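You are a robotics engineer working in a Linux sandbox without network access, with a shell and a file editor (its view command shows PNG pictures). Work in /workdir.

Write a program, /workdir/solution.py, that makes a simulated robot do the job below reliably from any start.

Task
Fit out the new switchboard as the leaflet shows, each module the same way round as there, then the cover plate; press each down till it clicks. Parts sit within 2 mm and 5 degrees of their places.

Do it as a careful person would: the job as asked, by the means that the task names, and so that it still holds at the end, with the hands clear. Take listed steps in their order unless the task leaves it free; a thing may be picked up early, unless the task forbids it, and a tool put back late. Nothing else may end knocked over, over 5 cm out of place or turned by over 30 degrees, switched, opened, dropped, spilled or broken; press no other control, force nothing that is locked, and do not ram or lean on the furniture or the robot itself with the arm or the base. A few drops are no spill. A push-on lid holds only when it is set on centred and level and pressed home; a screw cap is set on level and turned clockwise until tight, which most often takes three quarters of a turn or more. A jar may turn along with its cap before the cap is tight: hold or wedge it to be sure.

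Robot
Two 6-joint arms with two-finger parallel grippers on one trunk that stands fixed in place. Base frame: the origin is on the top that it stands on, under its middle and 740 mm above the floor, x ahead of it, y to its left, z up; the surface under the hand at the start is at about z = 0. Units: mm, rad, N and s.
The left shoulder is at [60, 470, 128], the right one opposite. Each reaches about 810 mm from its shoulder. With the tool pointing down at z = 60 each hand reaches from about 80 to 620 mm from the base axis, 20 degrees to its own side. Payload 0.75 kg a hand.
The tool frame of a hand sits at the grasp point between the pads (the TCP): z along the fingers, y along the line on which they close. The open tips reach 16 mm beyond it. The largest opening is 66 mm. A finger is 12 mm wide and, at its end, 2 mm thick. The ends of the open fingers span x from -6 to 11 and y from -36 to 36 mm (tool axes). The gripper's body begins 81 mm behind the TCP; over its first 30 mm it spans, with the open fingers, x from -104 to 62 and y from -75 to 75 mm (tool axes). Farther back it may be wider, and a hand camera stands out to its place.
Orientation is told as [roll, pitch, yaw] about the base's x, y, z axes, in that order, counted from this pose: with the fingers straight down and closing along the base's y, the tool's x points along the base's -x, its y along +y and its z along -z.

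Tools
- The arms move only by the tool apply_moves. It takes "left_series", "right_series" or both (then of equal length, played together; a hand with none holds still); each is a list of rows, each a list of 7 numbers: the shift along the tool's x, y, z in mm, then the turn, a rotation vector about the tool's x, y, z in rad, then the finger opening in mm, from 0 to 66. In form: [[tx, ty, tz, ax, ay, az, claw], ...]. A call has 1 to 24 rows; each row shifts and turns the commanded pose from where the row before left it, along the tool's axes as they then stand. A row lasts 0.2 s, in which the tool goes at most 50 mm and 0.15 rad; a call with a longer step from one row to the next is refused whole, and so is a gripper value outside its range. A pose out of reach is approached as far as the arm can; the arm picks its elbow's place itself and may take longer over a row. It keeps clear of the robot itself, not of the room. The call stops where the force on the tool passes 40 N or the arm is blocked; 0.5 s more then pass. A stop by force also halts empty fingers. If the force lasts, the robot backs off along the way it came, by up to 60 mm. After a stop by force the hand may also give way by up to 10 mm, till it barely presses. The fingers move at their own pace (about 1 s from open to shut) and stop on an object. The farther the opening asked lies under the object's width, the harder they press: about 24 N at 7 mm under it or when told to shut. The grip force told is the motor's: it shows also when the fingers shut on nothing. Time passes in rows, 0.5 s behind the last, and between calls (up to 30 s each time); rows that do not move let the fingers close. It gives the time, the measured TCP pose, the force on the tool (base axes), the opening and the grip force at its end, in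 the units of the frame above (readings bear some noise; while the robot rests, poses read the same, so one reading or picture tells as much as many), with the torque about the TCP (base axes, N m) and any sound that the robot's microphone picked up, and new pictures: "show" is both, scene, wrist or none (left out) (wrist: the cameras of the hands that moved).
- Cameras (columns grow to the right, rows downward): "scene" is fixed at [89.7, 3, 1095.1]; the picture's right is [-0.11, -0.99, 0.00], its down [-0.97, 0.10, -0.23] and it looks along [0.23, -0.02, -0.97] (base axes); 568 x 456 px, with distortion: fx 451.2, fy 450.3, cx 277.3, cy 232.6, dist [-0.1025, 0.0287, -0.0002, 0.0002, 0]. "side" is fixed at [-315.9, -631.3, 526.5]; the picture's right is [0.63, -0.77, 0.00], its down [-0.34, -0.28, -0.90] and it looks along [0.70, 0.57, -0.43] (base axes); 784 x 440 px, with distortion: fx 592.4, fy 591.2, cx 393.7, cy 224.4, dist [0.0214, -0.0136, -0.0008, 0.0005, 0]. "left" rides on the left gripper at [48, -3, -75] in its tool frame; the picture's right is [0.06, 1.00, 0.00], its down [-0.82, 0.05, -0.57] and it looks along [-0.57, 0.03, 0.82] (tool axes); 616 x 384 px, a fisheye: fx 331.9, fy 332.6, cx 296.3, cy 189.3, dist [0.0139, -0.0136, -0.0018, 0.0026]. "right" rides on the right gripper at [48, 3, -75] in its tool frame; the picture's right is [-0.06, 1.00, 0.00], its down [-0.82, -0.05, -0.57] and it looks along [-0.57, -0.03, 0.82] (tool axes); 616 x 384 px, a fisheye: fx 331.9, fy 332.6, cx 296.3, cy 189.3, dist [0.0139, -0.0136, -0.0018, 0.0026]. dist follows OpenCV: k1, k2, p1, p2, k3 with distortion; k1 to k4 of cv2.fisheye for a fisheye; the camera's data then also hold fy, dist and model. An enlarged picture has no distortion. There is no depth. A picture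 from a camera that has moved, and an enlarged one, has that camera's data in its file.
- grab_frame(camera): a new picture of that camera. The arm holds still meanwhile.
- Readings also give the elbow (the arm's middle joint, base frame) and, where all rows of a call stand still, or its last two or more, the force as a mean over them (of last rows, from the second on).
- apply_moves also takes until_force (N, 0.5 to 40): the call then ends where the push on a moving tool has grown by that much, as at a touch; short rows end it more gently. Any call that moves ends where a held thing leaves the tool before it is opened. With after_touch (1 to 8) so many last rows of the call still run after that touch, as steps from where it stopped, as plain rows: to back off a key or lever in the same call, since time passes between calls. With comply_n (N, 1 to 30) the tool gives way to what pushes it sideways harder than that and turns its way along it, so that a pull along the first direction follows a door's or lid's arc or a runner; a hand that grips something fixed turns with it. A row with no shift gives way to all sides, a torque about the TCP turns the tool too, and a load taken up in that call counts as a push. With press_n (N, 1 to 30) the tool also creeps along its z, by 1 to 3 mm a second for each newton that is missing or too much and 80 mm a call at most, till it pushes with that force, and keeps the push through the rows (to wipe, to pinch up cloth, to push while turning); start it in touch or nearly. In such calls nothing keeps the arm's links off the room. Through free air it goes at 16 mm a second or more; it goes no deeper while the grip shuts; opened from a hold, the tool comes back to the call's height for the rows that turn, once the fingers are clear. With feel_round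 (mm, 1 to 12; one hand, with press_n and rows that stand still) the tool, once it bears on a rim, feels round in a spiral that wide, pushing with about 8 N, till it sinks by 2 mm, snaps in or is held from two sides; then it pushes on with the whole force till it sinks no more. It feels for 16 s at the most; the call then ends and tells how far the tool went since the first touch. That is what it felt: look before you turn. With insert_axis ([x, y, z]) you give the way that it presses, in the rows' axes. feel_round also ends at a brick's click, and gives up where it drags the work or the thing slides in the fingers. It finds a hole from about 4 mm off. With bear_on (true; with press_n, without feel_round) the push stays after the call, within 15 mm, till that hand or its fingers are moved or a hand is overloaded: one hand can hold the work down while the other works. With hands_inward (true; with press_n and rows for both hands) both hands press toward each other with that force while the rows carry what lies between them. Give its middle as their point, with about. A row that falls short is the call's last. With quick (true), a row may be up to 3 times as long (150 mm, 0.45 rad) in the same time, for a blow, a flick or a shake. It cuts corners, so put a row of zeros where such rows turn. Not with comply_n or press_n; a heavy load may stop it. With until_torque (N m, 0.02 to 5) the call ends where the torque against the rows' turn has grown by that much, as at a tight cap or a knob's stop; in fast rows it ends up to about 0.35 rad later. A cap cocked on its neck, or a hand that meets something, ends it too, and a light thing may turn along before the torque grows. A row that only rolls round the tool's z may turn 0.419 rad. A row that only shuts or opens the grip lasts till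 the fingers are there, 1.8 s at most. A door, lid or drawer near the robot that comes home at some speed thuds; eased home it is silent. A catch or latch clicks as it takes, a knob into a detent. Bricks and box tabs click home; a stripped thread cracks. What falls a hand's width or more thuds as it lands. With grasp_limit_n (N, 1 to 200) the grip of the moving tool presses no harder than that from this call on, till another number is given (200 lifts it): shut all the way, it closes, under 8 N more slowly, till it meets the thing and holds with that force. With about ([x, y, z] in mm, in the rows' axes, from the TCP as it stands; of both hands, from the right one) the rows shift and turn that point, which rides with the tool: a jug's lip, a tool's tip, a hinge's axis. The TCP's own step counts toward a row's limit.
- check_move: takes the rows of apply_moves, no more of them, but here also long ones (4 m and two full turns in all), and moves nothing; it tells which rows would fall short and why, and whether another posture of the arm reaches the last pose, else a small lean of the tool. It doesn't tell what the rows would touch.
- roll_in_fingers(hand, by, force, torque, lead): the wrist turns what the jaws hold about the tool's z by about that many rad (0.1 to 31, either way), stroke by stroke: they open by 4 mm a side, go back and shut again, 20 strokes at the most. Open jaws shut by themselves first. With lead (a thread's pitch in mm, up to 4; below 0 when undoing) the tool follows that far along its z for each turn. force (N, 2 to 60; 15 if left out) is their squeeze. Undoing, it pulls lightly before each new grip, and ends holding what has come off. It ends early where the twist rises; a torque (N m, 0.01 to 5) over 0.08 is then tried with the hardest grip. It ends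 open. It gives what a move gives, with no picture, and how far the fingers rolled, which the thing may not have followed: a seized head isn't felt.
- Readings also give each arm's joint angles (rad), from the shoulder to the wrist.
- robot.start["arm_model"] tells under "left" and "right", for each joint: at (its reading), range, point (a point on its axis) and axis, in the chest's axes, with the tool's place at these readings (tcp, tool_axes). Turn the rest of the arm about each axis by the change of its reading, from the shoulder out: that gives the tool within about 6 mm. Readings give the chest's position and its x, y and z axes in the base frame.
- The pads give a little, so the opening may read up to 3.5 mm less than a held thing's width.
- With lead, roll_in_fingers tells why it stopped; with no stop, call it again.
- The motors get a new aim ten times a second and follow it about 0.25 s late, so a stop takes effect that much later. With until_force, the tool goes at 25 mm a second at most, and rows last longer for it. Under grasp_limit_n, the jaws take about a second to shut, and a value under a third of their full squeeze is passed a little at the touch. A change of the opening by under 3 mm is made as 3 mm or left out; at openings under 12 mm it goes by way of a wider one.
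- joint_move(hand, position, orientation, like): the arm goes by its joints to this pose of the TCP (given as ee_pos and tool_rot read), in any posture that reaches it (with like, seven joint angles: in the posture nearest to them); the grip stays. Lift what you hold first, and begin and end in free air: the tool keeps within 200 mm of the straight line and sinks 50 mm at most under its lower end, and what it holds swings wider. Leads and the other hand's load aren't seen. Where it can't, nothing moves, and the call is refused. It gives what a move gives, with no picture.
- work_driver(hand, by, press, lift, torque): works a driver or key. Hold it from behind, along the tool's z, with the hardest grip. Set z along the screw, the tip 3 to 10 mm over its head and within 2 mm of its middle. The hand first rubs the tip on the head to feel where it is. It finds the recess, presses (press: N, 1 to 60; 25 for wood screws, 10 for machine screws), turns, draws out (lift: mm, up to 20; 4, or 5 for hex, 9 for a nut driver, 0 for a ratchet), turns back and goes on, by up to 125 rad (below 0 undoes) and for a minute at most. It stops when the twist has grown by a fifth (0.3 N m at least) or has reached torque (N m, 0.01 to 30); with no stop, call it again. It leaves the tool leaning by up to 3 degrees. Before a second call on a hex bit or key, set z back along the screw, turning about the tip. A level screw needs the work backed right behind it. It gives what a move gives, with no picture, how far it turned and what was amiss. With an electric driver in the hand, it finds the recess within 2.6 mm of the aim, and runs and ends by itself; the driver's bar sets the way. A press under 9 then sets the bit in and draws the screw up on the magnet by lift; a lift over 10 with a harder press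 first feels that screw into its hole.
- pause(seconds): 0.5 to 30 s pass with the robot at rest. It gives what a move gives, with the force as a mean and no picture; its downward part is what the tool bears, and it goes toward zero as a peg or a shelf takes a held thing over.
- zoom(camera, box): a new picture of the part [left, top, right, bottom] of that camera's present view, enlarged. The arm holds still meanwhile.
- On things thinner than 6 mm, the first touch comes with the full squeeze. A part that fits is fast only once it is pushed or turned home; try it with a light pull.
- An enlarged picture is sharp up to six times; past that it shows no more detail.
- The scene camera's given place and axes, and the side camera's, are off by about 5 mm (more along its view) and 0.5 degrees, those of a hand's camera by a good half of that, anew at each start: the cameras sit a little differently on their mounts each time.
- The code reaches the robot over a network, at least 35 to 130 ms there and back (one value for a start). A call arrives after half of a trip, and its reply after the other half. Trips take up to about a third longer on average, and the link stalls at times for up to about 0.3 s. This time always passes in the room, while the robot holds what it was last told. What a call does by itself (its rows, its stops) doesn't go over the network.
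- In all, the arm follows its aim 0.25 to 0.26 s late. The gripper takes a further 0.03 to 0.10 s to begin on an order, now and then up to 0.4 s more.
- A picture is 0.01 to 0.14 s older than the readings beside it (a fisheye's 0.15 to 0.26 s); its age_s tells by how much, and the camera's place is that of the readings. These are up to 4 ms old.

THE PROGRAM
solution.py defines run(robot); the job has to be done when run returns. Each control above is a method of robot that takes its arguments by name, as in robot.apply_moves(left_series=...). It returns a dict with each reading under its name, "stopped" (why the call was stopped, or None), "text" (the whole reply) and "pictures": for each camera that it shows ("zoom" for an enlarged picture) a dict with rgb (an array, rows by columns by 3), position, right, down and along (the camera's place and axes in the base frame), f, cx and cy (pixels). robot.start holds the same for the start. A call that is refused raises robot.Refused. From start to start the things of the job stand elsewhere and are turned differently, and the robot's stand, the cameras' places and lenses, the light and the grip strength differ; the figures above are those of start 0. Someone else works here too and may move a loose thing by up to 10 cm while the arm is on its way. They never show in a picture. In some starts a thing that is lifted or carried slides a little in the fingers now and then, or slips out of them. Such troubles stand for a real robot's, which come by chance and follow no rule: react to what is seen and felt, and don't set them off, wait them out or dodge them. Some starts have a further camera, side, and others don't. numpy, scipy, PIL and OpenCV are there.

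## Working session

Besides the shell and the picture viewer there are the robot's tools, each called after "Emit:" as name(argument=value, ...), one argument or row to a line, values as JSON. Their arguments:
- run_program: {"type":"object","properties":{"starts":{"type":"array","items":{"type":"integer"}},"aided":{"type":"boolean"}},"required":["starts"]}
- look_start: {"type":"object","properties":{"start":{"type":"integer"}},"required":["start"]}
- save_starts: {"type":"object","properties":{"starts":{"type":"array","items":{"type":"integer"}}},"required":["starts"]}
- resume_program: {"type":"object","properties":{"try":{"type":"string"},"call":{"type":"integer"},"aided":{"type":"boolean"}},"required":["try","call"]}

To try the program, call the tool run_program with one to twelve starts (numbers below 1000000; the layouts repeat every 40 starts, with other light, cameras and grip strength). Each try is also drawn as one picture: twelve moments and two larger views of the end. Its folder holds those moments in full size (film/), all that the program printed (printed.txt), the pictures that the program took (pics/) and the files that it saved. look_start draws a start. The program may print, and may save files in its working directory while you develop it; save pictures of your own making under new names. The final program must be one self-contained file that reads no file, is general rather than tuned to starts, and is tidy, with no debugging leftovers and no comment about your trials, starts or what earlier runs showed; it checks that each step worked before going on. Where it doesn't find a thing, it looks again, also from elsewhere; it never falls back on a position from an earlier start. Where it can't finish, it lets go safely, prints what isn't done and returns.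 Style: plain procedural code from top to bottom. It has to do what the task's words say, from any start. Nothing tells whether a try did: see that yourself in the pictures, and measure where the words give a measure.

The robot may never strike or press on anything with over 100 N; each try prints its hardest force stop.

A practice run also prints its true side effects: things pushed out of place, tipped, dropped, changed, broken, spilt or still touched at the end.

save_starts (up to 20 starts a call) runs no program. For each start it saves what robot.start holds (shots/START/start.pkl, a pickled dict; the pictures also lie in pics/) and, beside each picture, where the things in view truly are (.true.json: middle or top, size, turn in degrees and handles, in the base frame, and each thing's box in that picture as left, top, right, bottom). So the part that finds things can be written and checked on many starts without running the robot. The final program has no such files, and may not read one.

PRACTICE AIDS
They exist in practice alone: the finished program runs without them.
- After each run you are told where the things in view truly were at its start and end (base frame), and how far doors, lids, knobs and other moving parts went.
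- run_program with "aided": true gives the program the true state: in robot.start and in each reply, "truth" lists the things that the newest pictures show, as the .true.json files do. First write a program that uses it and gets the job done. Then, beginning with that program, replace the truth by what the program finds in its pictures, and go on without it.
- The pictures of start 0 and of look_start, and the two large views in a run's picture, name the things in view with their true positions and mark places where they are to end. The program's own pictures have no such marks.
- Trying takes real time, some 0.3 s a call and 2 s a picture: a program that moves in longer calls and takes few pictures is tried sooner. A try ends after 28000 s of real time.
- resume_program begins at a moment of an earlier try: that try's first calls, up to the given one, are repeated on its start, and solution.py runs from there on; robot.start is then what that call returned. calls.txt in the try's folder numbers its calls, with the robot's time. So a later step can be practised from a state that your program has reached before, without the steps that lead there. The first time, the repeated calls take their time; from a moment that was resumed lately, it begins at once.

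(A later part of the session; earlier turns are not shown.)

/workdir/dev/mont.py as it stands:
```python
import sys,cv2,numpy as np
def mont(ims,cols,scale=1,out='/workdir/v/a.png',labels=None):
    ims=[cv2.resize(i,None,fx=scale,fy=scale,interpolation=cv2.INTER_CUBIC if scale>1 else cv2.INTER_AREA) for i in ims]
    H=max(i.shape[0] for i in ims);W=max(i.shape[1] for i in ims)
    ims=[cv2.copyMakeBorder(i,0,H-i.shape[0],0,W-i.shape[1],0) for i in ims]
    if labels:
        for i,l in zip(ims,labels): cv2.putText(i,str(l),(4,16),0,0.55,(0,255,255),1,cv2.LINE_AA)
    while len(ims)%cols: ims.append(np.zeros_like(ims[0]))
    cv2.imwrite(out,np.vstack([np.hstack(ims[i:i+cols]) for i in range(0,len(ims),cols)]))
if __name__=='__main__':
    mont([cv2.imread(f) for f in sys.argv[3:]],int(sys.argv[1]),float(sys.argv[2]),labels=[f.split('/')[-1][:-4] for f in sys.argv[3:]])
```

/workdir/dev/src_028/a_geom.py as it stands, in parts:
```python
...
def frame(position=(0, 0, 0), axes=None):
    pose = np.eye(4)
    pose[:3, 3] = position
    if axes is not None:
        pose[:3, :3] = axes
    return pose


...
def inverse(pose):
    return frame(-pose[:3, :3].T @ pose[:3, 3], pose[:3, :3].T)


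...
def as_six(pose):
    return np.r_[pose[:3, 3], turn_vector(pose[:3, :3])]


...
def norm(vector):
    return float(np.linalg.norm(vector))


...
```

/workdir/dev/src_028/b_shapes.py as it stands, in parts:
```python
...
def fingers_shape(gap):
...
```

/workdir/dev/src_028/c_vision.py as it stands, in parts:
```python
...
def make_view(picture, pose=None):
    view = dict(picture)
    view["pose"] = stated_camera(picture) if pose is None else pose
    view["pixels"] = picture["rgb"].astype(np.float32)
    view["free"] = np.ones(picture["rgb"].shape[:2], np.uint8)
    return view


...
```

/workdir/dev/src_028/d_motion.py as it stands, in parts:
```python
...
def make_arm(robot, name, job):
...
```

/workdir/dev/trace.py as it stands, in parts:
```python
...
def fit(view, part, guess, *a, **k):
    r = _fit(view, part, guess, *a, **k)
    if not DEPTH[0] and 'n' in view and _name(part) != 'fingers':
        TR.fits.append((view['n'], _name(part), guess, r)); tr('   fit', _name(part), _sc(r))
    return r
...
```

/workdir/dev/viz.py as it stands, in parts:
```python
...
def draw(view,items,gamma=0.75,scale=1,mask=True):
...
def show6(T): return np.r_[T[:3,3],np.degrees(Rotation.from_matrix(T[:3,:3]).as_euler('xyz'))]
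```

View /workdir/v/a.png

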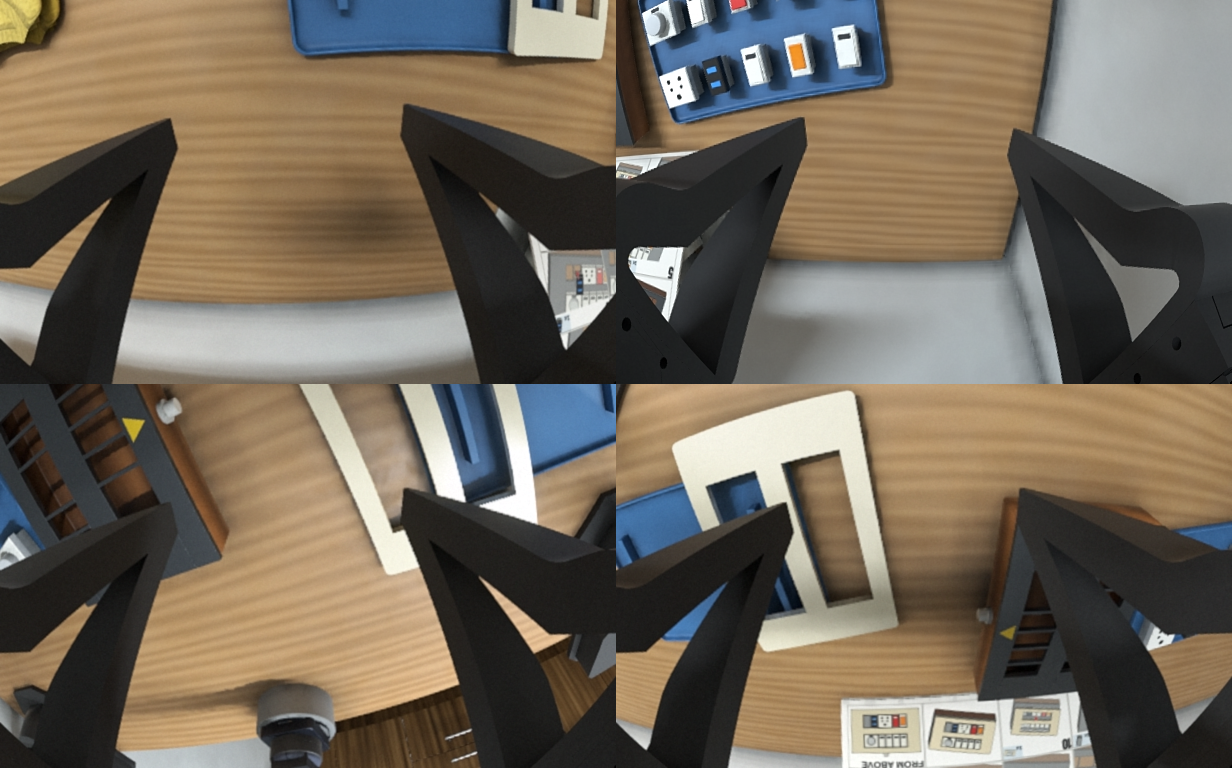

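```bash
cd /workdir && cat > dev/t_cam78.py <<'E'
exec(open('/workdir/dev/viz.py').read())
from PIL import Image
def loadpic(p):
    d=json.load(open(p[:-4]+'.json')); d['rgb']=np.array(Image.open(p).convert('RGB')); return d
st=pickle.load(open('shots/38/start.pkl','rb'))
class R: start=st
arm=make_arm(R,'right',None)
print(show6(arm.mount))
pic=loadpic('runs/028_start78/pics/000_right.png')
view,guess=make_view(pic,np.eye(4)),inverse(arm.mount)
res=[]
for x,y in itertools.product((-8,-4,0,4,8),repeat=2):
    r=fit(view,fingers_shape(arm.gap),guess,[4]*3+[0.005]*3,(12,5,2.5,2),start=guess@frame((x,y,0)))
    res.append(r); print(x,y,round(r['share'],2),as_six(inverse(guess)@r['pose']))
best=max(res,key=lambda r:r['share'])
cv2.imwrite('v/a.png',np.vstack([draw(view,[(fingers_shape(arm.gap),p)],scale=2,mask=False)[100:600] for p in (guess,best['pose'])]))
E
python3 dev/t_cam78.py; grep -h "calibrate_camera" runs/02[578]*/trace.txt | head -50; cat dev/trace.py | head -80
```

```text
#1 calibrate_camera right True F=-0.2
#11 calibrate_camera left True F=4.2
#1 calibrate_camera right True F=-0.4
#11 calibrate_camera left True F=3.9
#1 calibrate_camera right True F=0.3
#11 calibrate_camera left True F=3.2
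#1 calibrate_camera right True F=0.6
#11 calibrate_camera left True F=2.0
#1 calibrate_camera right True F=0.4
#11 calibrate_camera left True F=3.5
#1 calibrate_camera right True F=1.6
#14 calibrate_camera left True F=3.8
#1 calibrate_camera right True F=0.7
#11 calibrate_camera left False F=4.3
#14 calibrate_camera left False F=-3.5
#17 calibrate_camera left False F=-1.2
#20 calibrate_camera left False F=2.0
#23 calibrate_camera left False F=-0.9
#26 calibrate_camera left False F=-3.5
#29 calibrate_camera left False F=1.8
#32 calibrate_camera left False F=-1.7
#35 calibrate_camera left True F=1.9
#1 calibrate_camera right True F=1.3
#11 calibrate_camera left True F=3.1
#1 calibrate_camera right True F=-0.4
#11 calibrate_camera left True F=3.8
#1 calibrate_camera right True F=0.8
#11 calibrate_camera left True F=1.9
#1 calibrate_camera right True F=0.7
#11 calibrate_camera left True F=3.4
#1 calibrate_camera right True F=0.1
#11 calibrate_camera left True F=2.0
#3 calibrate_camera right True F=4.5
#13 calibrate_camera left True F=3.0
#3 calibrate_camera right True F=9.7
#13 calibrate_camera left True F=3.5
#3 calibrate_camera right True F=2.0
#13 calibrate_camera left True F=3.6
#3 calibrate_camera right True F=3.4
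#13 calibrate_camera left True F=3.6
#3 calibrate_camera right True F=6.1
#13 calibrate_camera left True F=2.5
#3 calibrate_camera right True F=2.1
#13 calibrate_camera left True F=2.0
#3 calibrate_camera right True F=6.0
#13 calibrate_camera left True F=3.9
#3 calibrate_camera right True F=2.1
#13 calibrate_camera left True F=4.5
#3 calibrate_camera right True F=2.8
#13 calibrate_camera left True F=3.0

# ---- dev trace
TR = SimpleNamespace(f=None, robot=None, fits=[])
def tr(*a): print(f'#{TR.robot.n}', *a, file=TR.f, flush=True)
def _sc(r): return '%.2f/m%.2f%s/%d %s' % (r['share'], r['marks'], '/c%.2f' % r['colour'] if 'colour' in r else '', r['count'], show6(r['pose']).round(1))
def _name(part):
    for k, v in MODULES.items():
        if v is part: return k
    for k, v in enumerate(BOXES):
        if v is part: return f'box{k}'
    return 'cover' if part is COVER else 'fingers'
_look, _fit, _find = look, fit, find
VIEWS = {}
def look(arm):
    v = _look(arm); v['n'] = TR.robot.n
    VIEWS[v['n']] = dict(name=arm.name, pose=v['pose'], tool=arm.pose, mount=arm.mount, gap=arm.gap, cam={k: v[k] for k in ('f', 'fy', 'cx', 'cy', 'dist', 'model')})
    return v
DEPTH = [0]
def fit(view, part, guess, *a, **k):
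    r = _fit(view, part, guess, *a, **k)
    if not DEPTH[0] and 'n' in view and _name(part) != 'fingers':
        TR.fits.append((view['n'], _name(part), guess, r)); tr('   fit', _name(part), _sc(r))
    return r
def find(view, part, guess, *a, **k):
    DEPTH[0] += 1; rs = _find(view, part, guess, *a, **k); DEPTH[0] -= 1
    TR.fits.append((view['n'], _name(part), guess, rs[0])); tr('   find in', view['n'], _name(part), ' | '.join(_sc(r) for r in rs[:2]))
    return rs
def _wrap(name, say):
    inner = globals()[name]
    def outer(*a, **k):
        r = inner(*a, **k); tr(name, say(r, *a)); return r
    globals()[name] = outer
def _short(r): return r.name if isinstance(r, SimpleNamespace) else show6(r).round(1) if isinstance(r, np.ndarray) and r.shape == (4, 4) else r
for _n in 'calibrate_camera seek_box confirm_module insert_module set_on_ledge seat_height seat_module press_on put_back cover_height lay_cover carry_cover press_loose seat_cover line_up'.split():
    if _n in globals(): _wrap(_n, lambda r, *a: f'{a[0].name} {_short(r)} F={a[0].force}')
_wrap('calibrate_joints', lambda r, arm: f'{r} {np.degrees(arm.error)} {show6(arm.box)}')
_wrap('grasp', lambda r, arm, part, pose, grip, *a: f'{arm.name} {_name(part)} {r} gap {arm.gap} lean {np.degrees(np.arcsin(grip[2,0])):.0f} held {show6(inverse(arm.load.pose)@frame(TIP,DOWN_AXES)) if arm.load else None}')
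_wrap('observe', lambda r, arm, *a: f'{r} held {show6(inverse(arm.load.pose)@frame(TIP,DOWN_AXES)) if arm.load else None} at {show6(inverse(arm.box)@arm.pose@arm.load.pose) if arm.load else None}')
_wrap('fit_cover', lambda r, arm: f'COVER {r[0].name} {r[1]}')
_wrap('plan', lambda r, arm, *a: f'{r.way} {r.cost:.1f} {None if r.ledge is None else r.ledge[:2,3]}')
_wrap('hold_over', lambda r, arm, target, height, *a: f'{height:.1f} -> {show6(offset_from(arm, target))} F={arm.force}')
_wrap('feed_in', lambda r, arm, *a: f'{r}')
_wrap('fit_module', lambda r, arm, step, *a: f'STEP {step} {r[0].name} {r[1]}')
_run = run
def run(robot):
    TR.robot = Proxy(robot); TR.f = open('trace.txt', 'w')
    try: _run(TR.robot)
    finally: pickle.dump((VIEWS, TR.fits), open('fits.pkl', 'wb'))Traceback (most recent call last):
  File "/workdir/dev/t_cam78.py", line 7, in <module>
    arm=make_arm(R,'right',None)
  File "<string>", line 527, in make_arm
  File "<string>", line 540, in note
  File "<string>", line 548, in listen
AttributeError: 'NoneType' object has no attribute 'seated'
```

View /workdir/v/a.png

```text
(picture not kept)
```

```bash
cd /workdir && sed -i "s/make_arm(R,'right',None)/make_arm(R,'right',SimpleNamespace(seated=0))/" dev/t_cam78.py && python3 dev/t_cam78.py; grep -l "calibrate_camera .* False" runs/*/trace.txt
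```

```text
[ 46.62   3.53 -75.84 -35.02  -0.05  93.45]
-8 -8 0.01 [-5.79 -5.38 -4.51  0.    0.   -0.  ]
-8 -4 0.13 [ 0.28  0.45 -0.69 -0.   -0.    0.  ]
-8 0 0.24 [-0.15  1.73 -0.54 -0.    0.    0.  ]
-8 4 0.24 [-3.29  3.15 -2.31 -0.    0.    0.  ]
-8 8 0.23 [-5.8   4.35 -2.65 -0.    0.   -0.  ]
-4 -8 0.25 [-0.03 -6.46 -1.94 -0.    0.    0.  ]
-4 -4 0.04 [-0.71 -2.15 -0.29 -0.   -0.    0.  ]
-4 0 0.03 [-1.37  1.16 -1.4  -0.    0.    0.  ]
-4 4 0.25 [-1.82  2.51 -1.08 -0.    0.   -0.  ]
-4 8 0.25 [-1.8   2.5  -1.14 -0.    0.   -0.  ]
0 -8 0.36 [ 1.51 -5.84  1.18 -0.    0.    0.  ]
0 -4 0.14 [ 0.82 -4.81 -1.07 -0.    0.    0.  ]
0 0 0.37 [ 1.31  1.13  1.26  0.    0.   -0.  ]
0 4 0.36 [ 1.5   1.02  0.97  0.    0.   -0.  ]
0 8 0.26 [ 2.67  6.56 -2.56 -0.    0.    0.  ]
4 -8 0.65 [ 5.37 -2.69 -5.01 -0.    0.   -0.  ]
4 -4 0.65 [ 5.37 -2.69 -5.   -0.    0.   -0.  ]
4 0 0.69 [ 5.64 -1.42 -6.02 -0.    0.    0.  ]
4 4 0.69 [ 5.64 -1.42 -6.02 -0.    0.    0.  ]
4 8 0.31 [ 3.01  0.84  0.53 -0.    0.    0.  ]
8 -8 0.12 [ 6.44 -4.98 -0.61  0.   -0.   -0.  ]
8 -4 0.45 [ 7.49 -1.93  0.64  0.    0.    0.  ]
8 0 0.45 [ 7.49 -1.93  0.64  0.    0.    0.  ]
8 4 0.09 [ 7.11  4.37  1.16  0.    0.   -0.  ]
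8 8 0.1 [ 7.62  4.08  1.58  0.   -0.   -0.  ]
runs/025_start59/trace.txt
runs/028_start78/trace.txt
```

View /workdir/v/a.png

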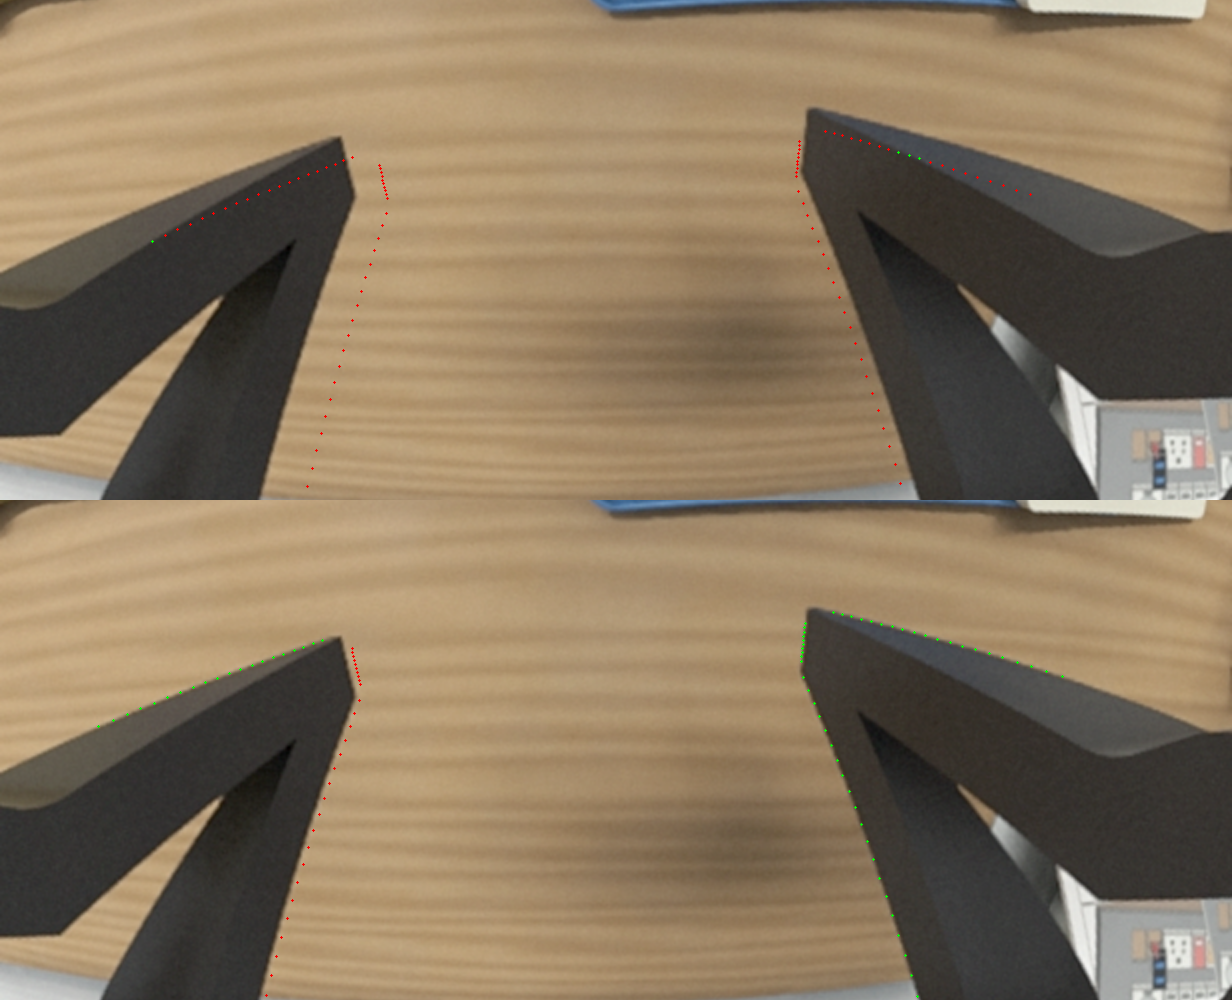

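Emit:
save_starts(
  starts=[78,59,2001,2002,2003,2004,2005,2006,2007,2008,2009,2010,2011,2012,2013,2014,2015,2016,2017,2018],
)

```text
shots/78: start.pkl, pics/000_scene.true.json, pics/000_right.true.json, pics/000_left.true.json, pics/000_side.true.json
shots/59: start.pkl, pics/000_scene.true.json, pics/000_right.true.json, pics/000_left.true.json, pics/000_side.true.json
shots/2001: start.pkl, pics/000_scene.true.json, pics/000_right.true.json, pics/000_left.true.json, pics/000_side.true.json
shots/2002: start.pkl, pics/000_scene.true.json, pics/000_right.true.json, pics/000_left.true.json, pics/000_side.true.json
shots/2003: start.pkl, pics/000_scene.true.json, pics/000_right.true.json, pics/000_left.true.json, pics/000_side.true.json
shots/2004: start.pkl, pics/000_scene.true.json, pics/000_right.true.json, pics/000_left.true.json, pics/000_side.true.json
shots/2005: start.pkl, pics/000_scene.true.json, pics/000_right.true.json, pics/000_left.true.json, pics/000_side.true.json
shots/2006: start.pkl, pics/000_scene.true.json, pics/000_right.true.json, pics/000_left.true.json, pics/000_side.true.json
shots/2007: start.pkl, pics/000_scene.true.json, pics/000_right.true.json, pics/000_left.true.json, pics/000_side.true.json
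shots/2008: start.pkl, pics/000_scene.true.json, pics/000_right.true.json, pics/000_left.true.json, pics/000_side.true.json
shots/2009: start.pkl, pics/000_scene.true.json, pics/000_right.true.json, pics/000_left.true.json, pics/000_side.true.json
shots/2010: start.pkl, pics/000_scene.true.json, pics/000_right.true.json, pics/000_left.true.json, pics/000_side.true.json
shots/2011: start.pkl, pics/000_scene.true.json, pics/000_right.true.json, pics/000_left.true.json, pics/000_side.true.json
shots/2012: start.pkl, pics/000_scene.true.json, pics/000_right.true.json, pics/000_left.true.json, pics/000_side.true.json
shots/2013: start.pkl, pics/000_scene.true.json, pics/000_right.true.json, pics/000_left.true.json, pics/000_side.true.json
shots/2014: start.pkl, pics/000_scene.true.json, pics/000_right.true.json, pics/000_left.true.json, pics/000_side.true.json
shots/2015: start.pkl, pics/000_scene.true.json, pics/000_right.true.json, pics/000_left.true.json, pics/000_side.true.json
shots/2016: start.pkl, pics/000_scene.true.json, pics/000_right.true.json, pics/000_left.true.json, pics/000_side.true.json
shots/2017: start.pkl, pics/000_scene.true.json, pics/000_right.true.json, pics/000_left.true.json, pics/000_side.true.json
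shots/2018: start.pkl, pics/000_scene.true.json, pics/000_right.true.json, pics/000_left.true.json, pics/000_side.true.json
```

```bash
cd /workdir && ls runs/028_start78; head -30 runs/028_start78/calls.txt; head -30 runs/028_start78/replies.txt; nproc
```

```text
calls.txt
film
film.png
fits.pkl
pics
printed.txt
replies.txt
solution.py
trace.txt
1 2.2 s apply_moves
2 4.3 s apply_moves
3 5.5 s apply_moves
4 10.4 s apply_moves
5 11.4 s pause
6 11.5 s grab_frame
7 12.8 s apply_moves
8 13.8 s pause
9 13.9 s grab_frame
10 15.6 s apply_moves
11 16.6 s pause
12 16.7 s grab_frame
13 21.5 s apply_moves
14 22.6 s pause
15 22.7 s grab_frame
16 23.9 s apply_moves
17 25.1 s pause
18 25.1 s grab_frame
19 26.8 s apply_moves
20 27.9 s pause
21 27.9 s grab_frame
22 32.8 s apply_moves
23 33.9 s pause
24 33.9 s grab_frame
25 38.8 s apply_moves
26 39.9 s pause
27 39.9 s grab_frame
28 44.8 s apply_moves
29 45.8 s pause
30 45.9 s grab_frame
#1 t=2.2 w=0.0+2.6 apply_moves right rows=8 claw=66 p=[250.9, -469.1, 204.8] rot=[-0.003, 0.0, 0.004] F=[5.1, -0.8, 2.7] gap=66.1 grip=0.0 q=[0.007, -0.56, 0.0, 2.161, -0.003, 1.541, 0.003]
#2 t=4.3 w=0.0+2.5 apply_moves left rows=8 claw=66 p=[250.5, 459.1, 295.2] rot=[0.002, 0.001, 0.002] F=[4.8, -0.2, 4.0] gap=66.1 grip=0.2 q=[0.059, -0.524, 0.0, 1.833, -0.002, 1.836, 0.059]
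#3 t=5.5 w=0.0+1.4 apply_moves left rows=3 claw=66 p=[238.8, 443.6, 202.8] rot=[0.002, 0.005, -0.003] F=[5.1, -0.9, 3.8] gap=66.1 grip=0.1 q=[0.148, -0.592, 0.0, 2.187, -0.002, 1.552, 0.145]
#4 t=10.4 w=0.1+6.6 apply_moves right rows=21 claw=66 p=[318.7, -133.7, 182.0] rot=[0.03, 0.005, 2.798] F=[-7.0, -8.2, -3.6] gap=66.1 grip=0.0 q=[0.922, 0.244, 0.0, 1.403, -0.016, 1.52, -1.874]
#5 t=11.4 w=0.0+1.2 pause 
#6 t=None w=0.0+4.8 grab_frame right
#7 t=12.8 w=0.1+1.5 apply_moves right rows=3 claw=66 p=[320.7, -30.9, 188.5] rot=[0.007, 0.0, 2.805] F=[-7.8, -11.6, -4.5] gap=66.1 grip=0.0 q=[1.035, 0.583, 0.0, 0.845, -0.002, 1.719, -1.772]
#8 t=13.8 w=0.0+1.1 pause 
#9 t=None w=0.0+2.6 grab_frame right
#10 t=15.6 w=0.1+2.1 apply_moves right rows=5 claw=66 p=[323.0, -233.5, 196.9] rot=[-0.009, 0.004, 2.794] F=[6.8, 5.2, 2.9] gap=66.1 grip=0.0 q=[0.733, -0.019, 0.0, 1.7, 0.0, 1.452, -2.063]
#11 t=16.6 w=0.0+1.0 pause 
#12 t=None w=0.0+3.7 grab_frame right
#13 t=21.5 w=0.1+5.6 apply_moves right rows=21 claw=66 p=[198.8, -131.5, 184.0] rot=[-0.005, 0.002, 0.002] F=[-2.6, -7.7, -3.3] gap=66.1 grip=0.1 q=[1.182, 0.035, 0.0, 1.677, 0.002, 1.436, 1.178]
#14 t=22.6 w=0.0+1.1 pause 
#15 t=None w=0.0+3.2 grab_frame right
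#16 t=23.9 w=0.1+1.6 apply_moves right rows=3 claw=66 p=[205.3, -34.6, 188.6] rot=[-0.002, -0.002, 0.005] F=[-3.1, -10.3, -4.2] gap=66.1 grip=0.0 q=[1.25, 0.353, 0.0, 1.22, -0.002, 1.571, 1.244]
#17 t=25.1 w=0.0+1.1 pause 
#18 t=None w=0.0+2.3 grab_frame right
#19 t=26.8 w=0.1+2.1 apply_moves right rows=5 claw=66 p=[199.9, -230.8, 194.0] rot=[0.016, -0.005, -0.002] F=[3.3, 5.9, 2.0] gap=66.1 grip=0.0 q=[1.038, -0.272, 0.0, 1.976, 0.003, 1.424, 1.04]
#20 t=27.9 w=0.0+1.0 pause 
#21 t=None w=0.0+3.0 grab_frame right
#22 t=32.8 w=0.1+5.0 apply_moves right rows=21 claw=66 p=[317.3, -345.1, 190.8] rot=[-0.004, -0.014, 2.794] F=[-5.2, -2.6, -3.7] gap=66.1 grip=0.1 q=[0.443, -0.227, 0.0, 1.943, 0.012, 1.433, -2.354]
#23 t=33.9 w=0.0+1.1 pause 
#24 t=None w=0.0+2.8 grab_frame right
#25 t=38.8 w=0.1+5.2 apply_moves right rows=21 claw=66 p=[201.1, -342.1, 191.5] rot=[0.008, -0.019, 0.007] F=[4.4, 3.7, 1.8] gap=66.1 grip=0.0 q=[0.744, -0.574, 0.0, 2.215, -0.005, 1.482, 0.737]
#26 t=39.9 w=0.0+1.2 pause 
#27 t=None w=0.0+2.2 grab_frame right
#28 t=44.8 w=0.1+5.6 apply_moves right rows=21 claw=66 p=[316.1, -451.4, 187.3] rot=[0.0, -0.021, 2.789] F=[-5.7, 0.1, -2.8] gap=66.1 grip=0.1 q=[0.065, -0.314, 0.0, 2.035, 0.009, 1.44, -2.726]
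#29 t=45.8 w=0.0+1.1 pause 
#30 t=None w=0.0+3.8 grab_frame right
2
```

```bash
cd /workdir && cat > dev/t_cam.py <<'E'
exec(open('/workdir/dev/viz.py').read())
import os
def old(view,guess,gap):
    return max((fit(view, fingers_shape(gap), guess, [4] * 3 + [0.005] * 3, (12, 5, 2.5, 2),
                    start=guess @ frame((x, y, 0))) for x, y in itertools.product((-4, 0, 4), repeat=2)),
               key=lambda result: result["share"])
def new(view,guess,gap):
    sh=fingers_shape(gap)
    return max((fit(view, sh, guess, [4] * 3 + [0.005] * 3, (12, 8, 5, 2.5, 2),
                    start=guess @ frame(s)) for s in itertools.product((-5, 0, 5), repeat=3)),
               key=lambda result: result["share"])
rows=[]
for s in sorted(os.listdir('shots'),key=int):
    st=pickle.load(open(f'shots/{s}/start.pkl','rb'))
    class R: start=st
    for n in ('left','right'):
        arm=make_arm(R,n,SimpleNamespace(seated=0))
        view,guess=make_view(st['pictures'][n],np.eye(4)),inverse(arm.mount)
        t=time.time();a=old(view,guess,arm.gap);t1=time.time();b=new(view,guess,arm.gap);t2=time.time()
        d=as_six(inverse(guess)@b['pose']); dd=as_six(inverse(a['pose'])@b['pose'])
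        rows.append(np.r_[a['share'],b['share'],d[:3],np.degrees(d[3:]),norm(dd[:3])])
        if min(a['share'],b['share'])<0.9 or norm(dd[:3])>0.3: print(s,n,rows[-1],round(t1-t,2),round(t2-t1,2))
rows=np.array(rows);print(len(rows),rows.mean(0),rows.std(0),rows.min(0),rows.max(0),sep='\n')
E
python3 dev/t_cam.py
```

```text
4 left [ 0.88  0.88 -4.72 -1.05 -1.43 -0.07 -0.08  0.07  0.  ] 0.07 0.24
20 left [ 0.9   0.9  -2.75 -0.51 -4.18  0.3   0.07 -0.05  0.  ] 0.08 0.24
21 left [ 0.81  0.81  0.91 -5.65  0.06  0.38  0.06 -0.07  0.04] 0.08 0.23
21 right [ 0.84  0.84  1.09 -0.16 -0.79  0.01 -0.05 -0.01  0.  ] 0.07 0.23
27 left [ 0.88  0.85  5.09 -2.48 -0.29  0.27  0.16 -0.15  0.08] 0.07 0.26
29 left [ 0.9   0.9   2.58  2.12 -3.86  0.    0.05  0.06  0.  ] 0.08 0.26
31 right [ 0.79  0.79 -0.16 -0.03  1.4  -0.22  0.2   0.12  0.  ] 0.08 0.27
35 left [ 0.89  0.89 -0.07 -2.34  4.43 -0.17  0.06  0.3   0.  ] 0.09 0.27
35 right [ 0.88  0.88  0.09  2.01  1.39 -0.18  0.08 -0.05  0.  ] 0.08 0.25
59 left [ 0.6   0.98  6.4   0.97 -7.53  0.01  0.46  0.01  5.48] 0.08 0.27
78 right [ 0.69  0.69  7.17 -1.7  -6.27  0.   -0.02 -0.05  0.06] 0.08 0.24
2003 left [ 0.86  0.86  3.18 -1.47 -3.98  0.27  0.08  0.02  0.  ] 0.08 0.25
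2005 right [ 0.82  0.83  5.05 -0.22 -2.05 -0.26  0.16 -0.03  0.01] 0.1 0.25
2007 left [ 0.88  0.88 -3.46  1.55  3.08  0.13 -0.06  0.09  0.  ] 0.09 0.25
2008 left [ 0.9   0.9  -1.03 -0.03  4.22  0.15  0.15  0.06  0.  ] 0.08 0.25
122
[ 0.96  0.96  0.11 -0.03 -0.19  0.05  0.06 -0.01  0.05]
[0.06 0.05 2.6  1.76 2.9  0.16 0.12 0.15 0.49]
[ 0.6   0.69 -5.33 -5.65 -7.53 -0.34 -0.25 -0.34  0.  ]
[1.   1.   7.17 4.3  6.11 0.43 0.46 0.33 5.48]
```

```bash
cd /workdir && cat > dev/t_cam78.py <<'E'
exec(open('/workdir/dev/viz.py').read())
st=pickle.load(open('shots/78/start.pkl','rb'))
class R: start=st
arm=make_arm(R,'right',SimpleNamespace(seated=0))
print(show6(arm.mount),arm.gap)
view,guess=make_view(st['pictures']['right'],np.eye(4)),inverse(arm.mount)
sh=fingers_shape(arm.gap)
for spread in ([4]*3+[.005]*3,[6]*3+[.005]*3,[6]*3+[.01]*3,[10]*3+[.02]*3):
  for reaches in ((12,8,5,2.5,2),(12,12,8,8,5,5,2.5,2)):
    rs=[fit(view,sh,guess,spread,reaches,start=guess@frame(s)) for s in itertools.product((-6,0,6),repeat=3)]
    rs.sort(key=lambda r:-r['share'])
    print(spread,reaches,[round(r['share'],2) for r in rs[:5]],as_six(inverse(guess)@rs[0]['pose'])*[1,1,1,57,57,57])
cv2.imwrite('v/a.png',draw(view,[(sh,rs[0]['pose'])],scale=2,mask=False))
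E
python3 dev/t_cam78.py
```

```text
[ 48.25   3.84 -75.85 -35.14   0.1   93.37] 66.1
[4, 4, 4, 0.005, 0.005, 0.005] (12, 8, 5, 2.5, 2) [np.float64(1.0), np.float64(0.69), np.float64(0.69), np.float64(0.69), np.float64(0.64)] [ 7.5  -1.27 -7.41 -0.08  0.01  0.05]
[4, 4, 4, 0.005, 0.005, 0.005] (12, 12, 8, 8, 5, 5, 2.5, 2) [np.float64(1.0), np.float64(1.0), np.float64(1.0), np.float64(1.0), np.float64(1.0)] [ 7.5  -1.27 -7.41 -0.08  0.01  0.05]
[6, 6, 6, 0.005, 0.005, 0.005] (12, 8, 5, 2.5, 2) [np.float64(1.0), np.float64(1.0), np.float64(1.0), np.float64(1.0), np.float64(1.0)] [ 7.5  -1.27 -7.43 -0.08  0.02  0.04]
[6, 6, 6, 0.005, 0.005, 0.005] (12, 12, 8, 8, 5, 5, 2.5, 2) [np.float64(1.0), np.float64(1.0), np.float64(1.0), np.float64(1.0), np.float64(1.0)] [ 7.5  -1.27 -7.43 -0.08  0.02  0.04]
[6, 6, 6, 0.01, 0.01, 0.01] (12, 8, 5, 2.5, 2) [np.float64(1.0), np.float64(1.0), np.float64(1.0), np.float64(1.0), np.float64(1.0)] [ 7.51 -1.27 -7.43 -0.1   0.02  0.04]
[6, 6, 6, 0.01, 0.01, 0.01] (12, 12, 8, 8, 5, 5, 2.5, 2) [np.float64(1.0), np.float64(1.0), np.float64(1.0), np.float64(1.0), np.float64(1.0)] [ 7.51 -1.27 -7.43 -0.1   0.02  0.04]
[10, 10, 10, 0.02, 0.02, 0.02] (12, 8, 5, 2.5, 2) [np.float64(1.0), np.float64(1.0), np.float64(1.0), np.float64(1.0), np.float64(1.0)] [ 7.51 -1.26 -7.43 -0.11  0.02  0.04]
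[10, 10, 10, 0.02, 0.02, 0.02] (12, 12, 8, 8, 5, 5, 2.5, 2) [np.float64(1.0), np.float64(1.0), np.float64(1.0), np.float64(1.0), np.float64(1.0)] [ 7.51 -1.27 -7.44 -0.11  0.03  0.03]
```

```bash
cd /workdir && cat > dev/t_cam.py <<'E'
exec(open('/workdir/dev/viz.py').read())
import os
def new(view,guess,gap):
    sh=fingers_shape(gap)
    return max((fit(view, sh, guess, [8] * 3 + [0.006] * 3, (12, 8, 5, 2.5, 2),
                    start=guess @ frame(s)) for s in itertools.product((-7, 0, 7), repeat=3)),
               key=lambda result: result["share"])
rows=[];rng=np.random.default_rng(0)
for s in sorted(os.listdir('shots'),key=int):
    st=pickle.load(open(f'shots/{s}/start.pkl','rb'))
    class R: start=st
    for n in ('left','right'):
        arm=make_arm(R,n,SimpleNamespace(seated=0))
        view,guess=make_view(st['pictures'][n],np.eye(4)),inverse(arm.mount)
        b=new(view,guess,arm.gap)
        d=as_six(inverse(guess)@b['pose'])
        worst=0
        for k in range(3):
            off=rng.uniform(-12,12,3)
            c=new(view,guess@frame(d[:3]+off),arm.gap); e=norm(as_six(inverse(c['pose'])@b['pose'])[:3]); worst=max(worst,e)
            if e>0.3: print('  ',s,n,off,round(c['share'],2),round(b['share'],2),round(e,2))
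        rows.append(np.r_[b['share'],d[:3],np.degrees(d[3:]),worst])
        if b['share']<0.86: print(s,n,rows[-1])
rows=np.array(rows);print(len(rows),rows.mean(0),rows.std(0),rows.min(0),rows.max(0),sep='\n')
E
python3 dev/t_cam.py
```

```text
   0 right [  8.58 -11.19   5.51] 0.38 1.0 4.39
   1 right [11.54  4.45  3.61] 0.5 1.0 8.81
   2 left [ 2.26 -3.89 -2.6 ] 0.59 0.99 11.42
   3 right [-9.47  3.1  10.25] 0.67 0.96 3.41
   4 right [10.37 -9.24  5.5 ] 0.4 0.98 5.99
   5 left [ 10.26  11.23 -11.65] 0.49 0.94 13.88
   5 left [ 8.73 11.55 10.97] 0.38 0.94 14.76
   6 left [-11.32   5.26 -11.62] 0.48 0.97 12.44
   6 right [-10.41   8.19 -10.4 ] 0.49 1.0 12.86
   7 right [11.02 -3.13  1.26] 0.58 1.0 9.96
   8 left [ -2.24   9.84 -10.97] 0.6 0.67 11.92
   8 left [ 7.74 -2.03  7.92] 0.94 0.67 2.45
   8 left [-11.76  -3.24 -10.11] 0.32 0.67 6.31
8 left [ 0.67  0.11 -2.33 -0.55  0.1  -0.12  0.26 11.92]
   8 right [10.65 -8.96  8.75] 0.37 0.97 7.76
   8 right [-10.57  -2.86  -1.69] 0.52 0.97 4.69
   9 left [-0.27 11.44  6.62] 0.49 0.71 14.53
   9 left [-4.59 -5.52  8.71] 0.73 0.71 0.49
   9 left [ 9.15  0.26 -3.74] 1.0 0.71 4.0
9 left [ 0.71  2.62  5.12  4.78 -0.11  0.01  0.3  14.53]
   9 right [11.88 -4.42 -7.61] 0.54 1.0 10.56
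   9 right [11.   10.22  5.96] 0.32 1.0 5.64
   10 right [  1.71 -11.85   6.54] 0.43 0.98 12.95
   11 left [11.48  2.16 -4.33] 0.58 0.91 9.38
   13 left [ 7.4  -0.27 11.73] 0.54 0.97 7.69
   13 right [  3.72   9.93 -10.43] 0.67 1.0 10.69
   14 right [ -9.3   -2.23 -11.99] 0.49 1.0 14.04
   15 right [11.38  0.09  6.08] 0.41 1.0 13.92
   16 left [-1.83  2.07 -9.06] 0.54 0.92 10.26
   16 right [10.41  4.42  7.77] 0.35 1.0 7.25
   17 right [-8.94  5.43 -5.28] 0.98 0.7 3.29
   17 right [-7.43  8.71  1.55] 0.98 0.7 3.29
17 right [ 0.7   2.19 -1.37 -0.66 -0.23  0.04  0.12  3.29]
   19 left [-2.54 11.81 10.17] 0.69 0.98 1.87
   19 right [ 9.63 -3.8  -6.27] 0.59 1.0 10.24
   20 left [ -5.85 -10.26 -11.57] 0.53 0.9 9.33
   21 left [-7.34 10.68 -8.1 ] 0.44 0.81 10.34
21 left [ 0.81  0.86 -5.64  0.07  0.47  0.15 -0.12 10.34]
21 right [ 0.84  1.09 -0.17 -0.79  0.   -0.05 -0.01  0.01]
   22 left [ -9.73 -11.88  -4.25] 0.36 1.0 7.23
   22 right [11.78 -5.65  7.94] 0.31 1.0 6.81
   23 left [11.6   8.09  6.68] 0.39 0.98 18.69
   23 left [ 9.32  3.16 -3.45] 0.58 0.98 9.86
   25 left [10.48 -2.7  -8.05] 0.61 0.96 13.82
   25 right [  9.05   9.47 -10.84] 0.62 0.99 9.79
   27 left [ 2.21 -3.83 -4.72] 0.53 0.87 10.06
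   27 right [ 9.01 10.6  -5.72] 0.57 0.97 12.52
   28 left [-11.71  -0.41  -7.61] 0.48 0.96 12.72
   28 left [11.32  9.54 11.06] 0.41 0.96 24.52
   29 left [ -8.57 -11.67  -1.59] 0.31 0.9 20.34
   31 right [ -8.02   7.37 -11.46] 0.46 0.79 4.04
31 right [ 0.79 -0.15 -0.04  1.44 -0.28  0.28  0.11  4.04]
   32 left [10.24 -1.99 -2.74] 0.6 0.99 10.11
   32 left [2.67 3.94 3.85] 0.62 0.99 3.92
   33 left [-4.39  9.36 -5.62] 0.49 0.98 10.55
   33 right [ -9.23   4.06 -11.84] 0.39 0.97 5.48
   34 left [-2.94  5.   -6.46] 0.55 0.94 9.71
   34 right [-3.46  9.96  6.04] 0.61 0.94 3.43
   35 left [ -5.43  10.51 -11.39] 0.47 0.89 10.85
   36 right [-11.77  -4.97  -2.38] 0.43 1.0 10.13
   36 right [ 11.29 -10.29   6.75] 0.44 1.0 6.14
   37 left [-1.92 11.09 -0.99] 0.44 0.96 5.74
   37 left [ 10.8  -11.27 -10.41] 0.6 0.96 12.08
   37 right [-11.33   3.98  -6.71] 0.31 1.0 5.17
   38 right [ 8.44  3.6  -5.42] 0.62 0.97 9.8
   39 right [10.95  5.2   9.89] 0.44 0.97 14.35
   59 left [ 1.58  3.5  -7.21] 0.58 0.98 9.86
   59 left [-11.17  11.69   7.62] 0.43 0.98 10.37
   78 left [11.8  10.06 -5.04] 0.64 0.97 10.11
   2001 left [-11.66  -9.32  -8.13] 0.29 0.99 5.57
   2001 left [ -3.51 -11.71  10.32] 0.69 0.99 2.44
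   2001 right [10.58 -3.56 -1.65] 0.58 0.95 10.77
   2001 right [-4.84 11.43 -3.24] 0.54 0.95 9.5
   2002 left [-10.     3.79   5.2 ] 0.57 0.98 9.07
   2002 left [-1.46 11.89  8.6 ] 0.57 0.98 9.08
   2003 left [-7.65 -0.73 11.81] 0.66 0.87 2.78
   2003 left [-11.62  -3.1   -3.98] 0.41 0.87 4.23
   2004 left [ 9.82 -2.32  7.69] 0.44 0.92 16.68
   2004 right [ -1.04 -10.9    7.43] 0.69 0.98 3.56
   2005 left [  8.25 -11.91   3.98] 0.4 0.94 5.62
   2005 left [ 6.42 -4.16  8.56] 0.68 0.94 4.68
   2005 right [-12.     3.17  -4.78] 0.41 0.82 9.38
2005 right [ 0.82  5.06 -0.22 -2.07 -0.29  0.19 -0.05  9.38]
   2008 left [10.58  1.21 10.12] 0.35 0.9 14.19
   2008 right [-5.02 11.21  3.47] 0.45 0.97 14.25
   2009 left [  2.38 -11.32  -3.84] 0.53 0.98 9.63
   2009 right [ -1.44   3.75 -11.68] 0.63 0.98 11.02
   2011 left [-10.9   11.14   0.54] 0.5 0.92 13.51
   2011 right [10.56  3.1  -6.6 ] 0.53 1.0 11.26
   2012 left [-3.78  3.73 10.45] 0.66 0.97 4.08
   2013 left [-11.48   1.5    8.56] 0.79 0.99 3.47
   2013 left [-10.13  -2.8   -8.04] 0.38 0.99 5.31
   2013 right [ -2.88 -11.69   7.87] 0.68 0.99 1.3
   2014 left [-10.81  -5.61 -10.41] 0.48 0.94 11.41
   2014 left [-11.     1.27  -7.59] 0.48 0.94 12.29
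   2014 left [-10.22  10.    -8.43] 0.31 0.94 4.95
   2016 right [-5.63 10.61 -9.32] 0.5 0.96 12.66
   2016 right [  6.46 -11.52  -6.33] 0.6 0.96 10.75
   2017 left [ 8.89 -3.6  10.38] 0.47 0.96 10.44
   2018 right [10.76 -4.51  6.16] 0.4 1.0 8.04
122
[ 0.96  0.09  0.   -0.12  0.05  0.07 -0.    5.68]
[0.06 2.59 1.77 2.94 0.18 0.14 0.17 5.86]
[ 0.67 -5.35 -5.64 -7.55 -0.36 -0.29 -0.35  0.  ]
[ 1.    7.51  5.12  6.12  0.55  0.53  0.37 24.52]
```

```bash
cd /workdir && sed -i 's/itertools.product((-7, 0, 7), repeat=3)/itertools.product(range(-10, 11, 4), repeat=3)/; s/range(3):/range(1):/; s/\[8\] \* 3 + \[0.006\] \* 3/[8] * 3 + [0.005] * 3/' dev/t_cam.py && time timeout 570 python3 dev/t_cam.py
```

```text
21 left [ 0.79  0.93 -5.66  0.03  0.36  0.05 -0.08  0.06]
21 right [ 0.84  1.09 -0.17 -0.79  0.   -0.05 -0.01  0.  ]
27 left [ 0.84  5.09 -2.48 -0.3   0.27  0.16 -0.15  0.01]
31 right [ 0.79 -0.16 -0.03  1.4  -0.22  0.2   0.12  0.  ]
2003 left [ 0.85  3.19 -1.47 -4.01  0.26  0.07  0.01  0.02]
2005 right [ 0.82  5.06 -0.21 -2.06 -0.26  0.16 -0.03  0.  ]
122
[ 0.96  0.11 -0.02 -0.2   0.05  0.06 -0.01  0.01]
[0.05 2.61 1.76 2.93 0.16 0.12 0.15 0.02]
[ 0.79 -5.34 -5.66 -7.56 -0.33 -0.25 -0.34  0.  ]
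[1.   7.5  4.3  6.12 0.44 0.45 0.32 0.13]
real	7m51.379s
user	7m49.366s
sys	0m0.122s
```

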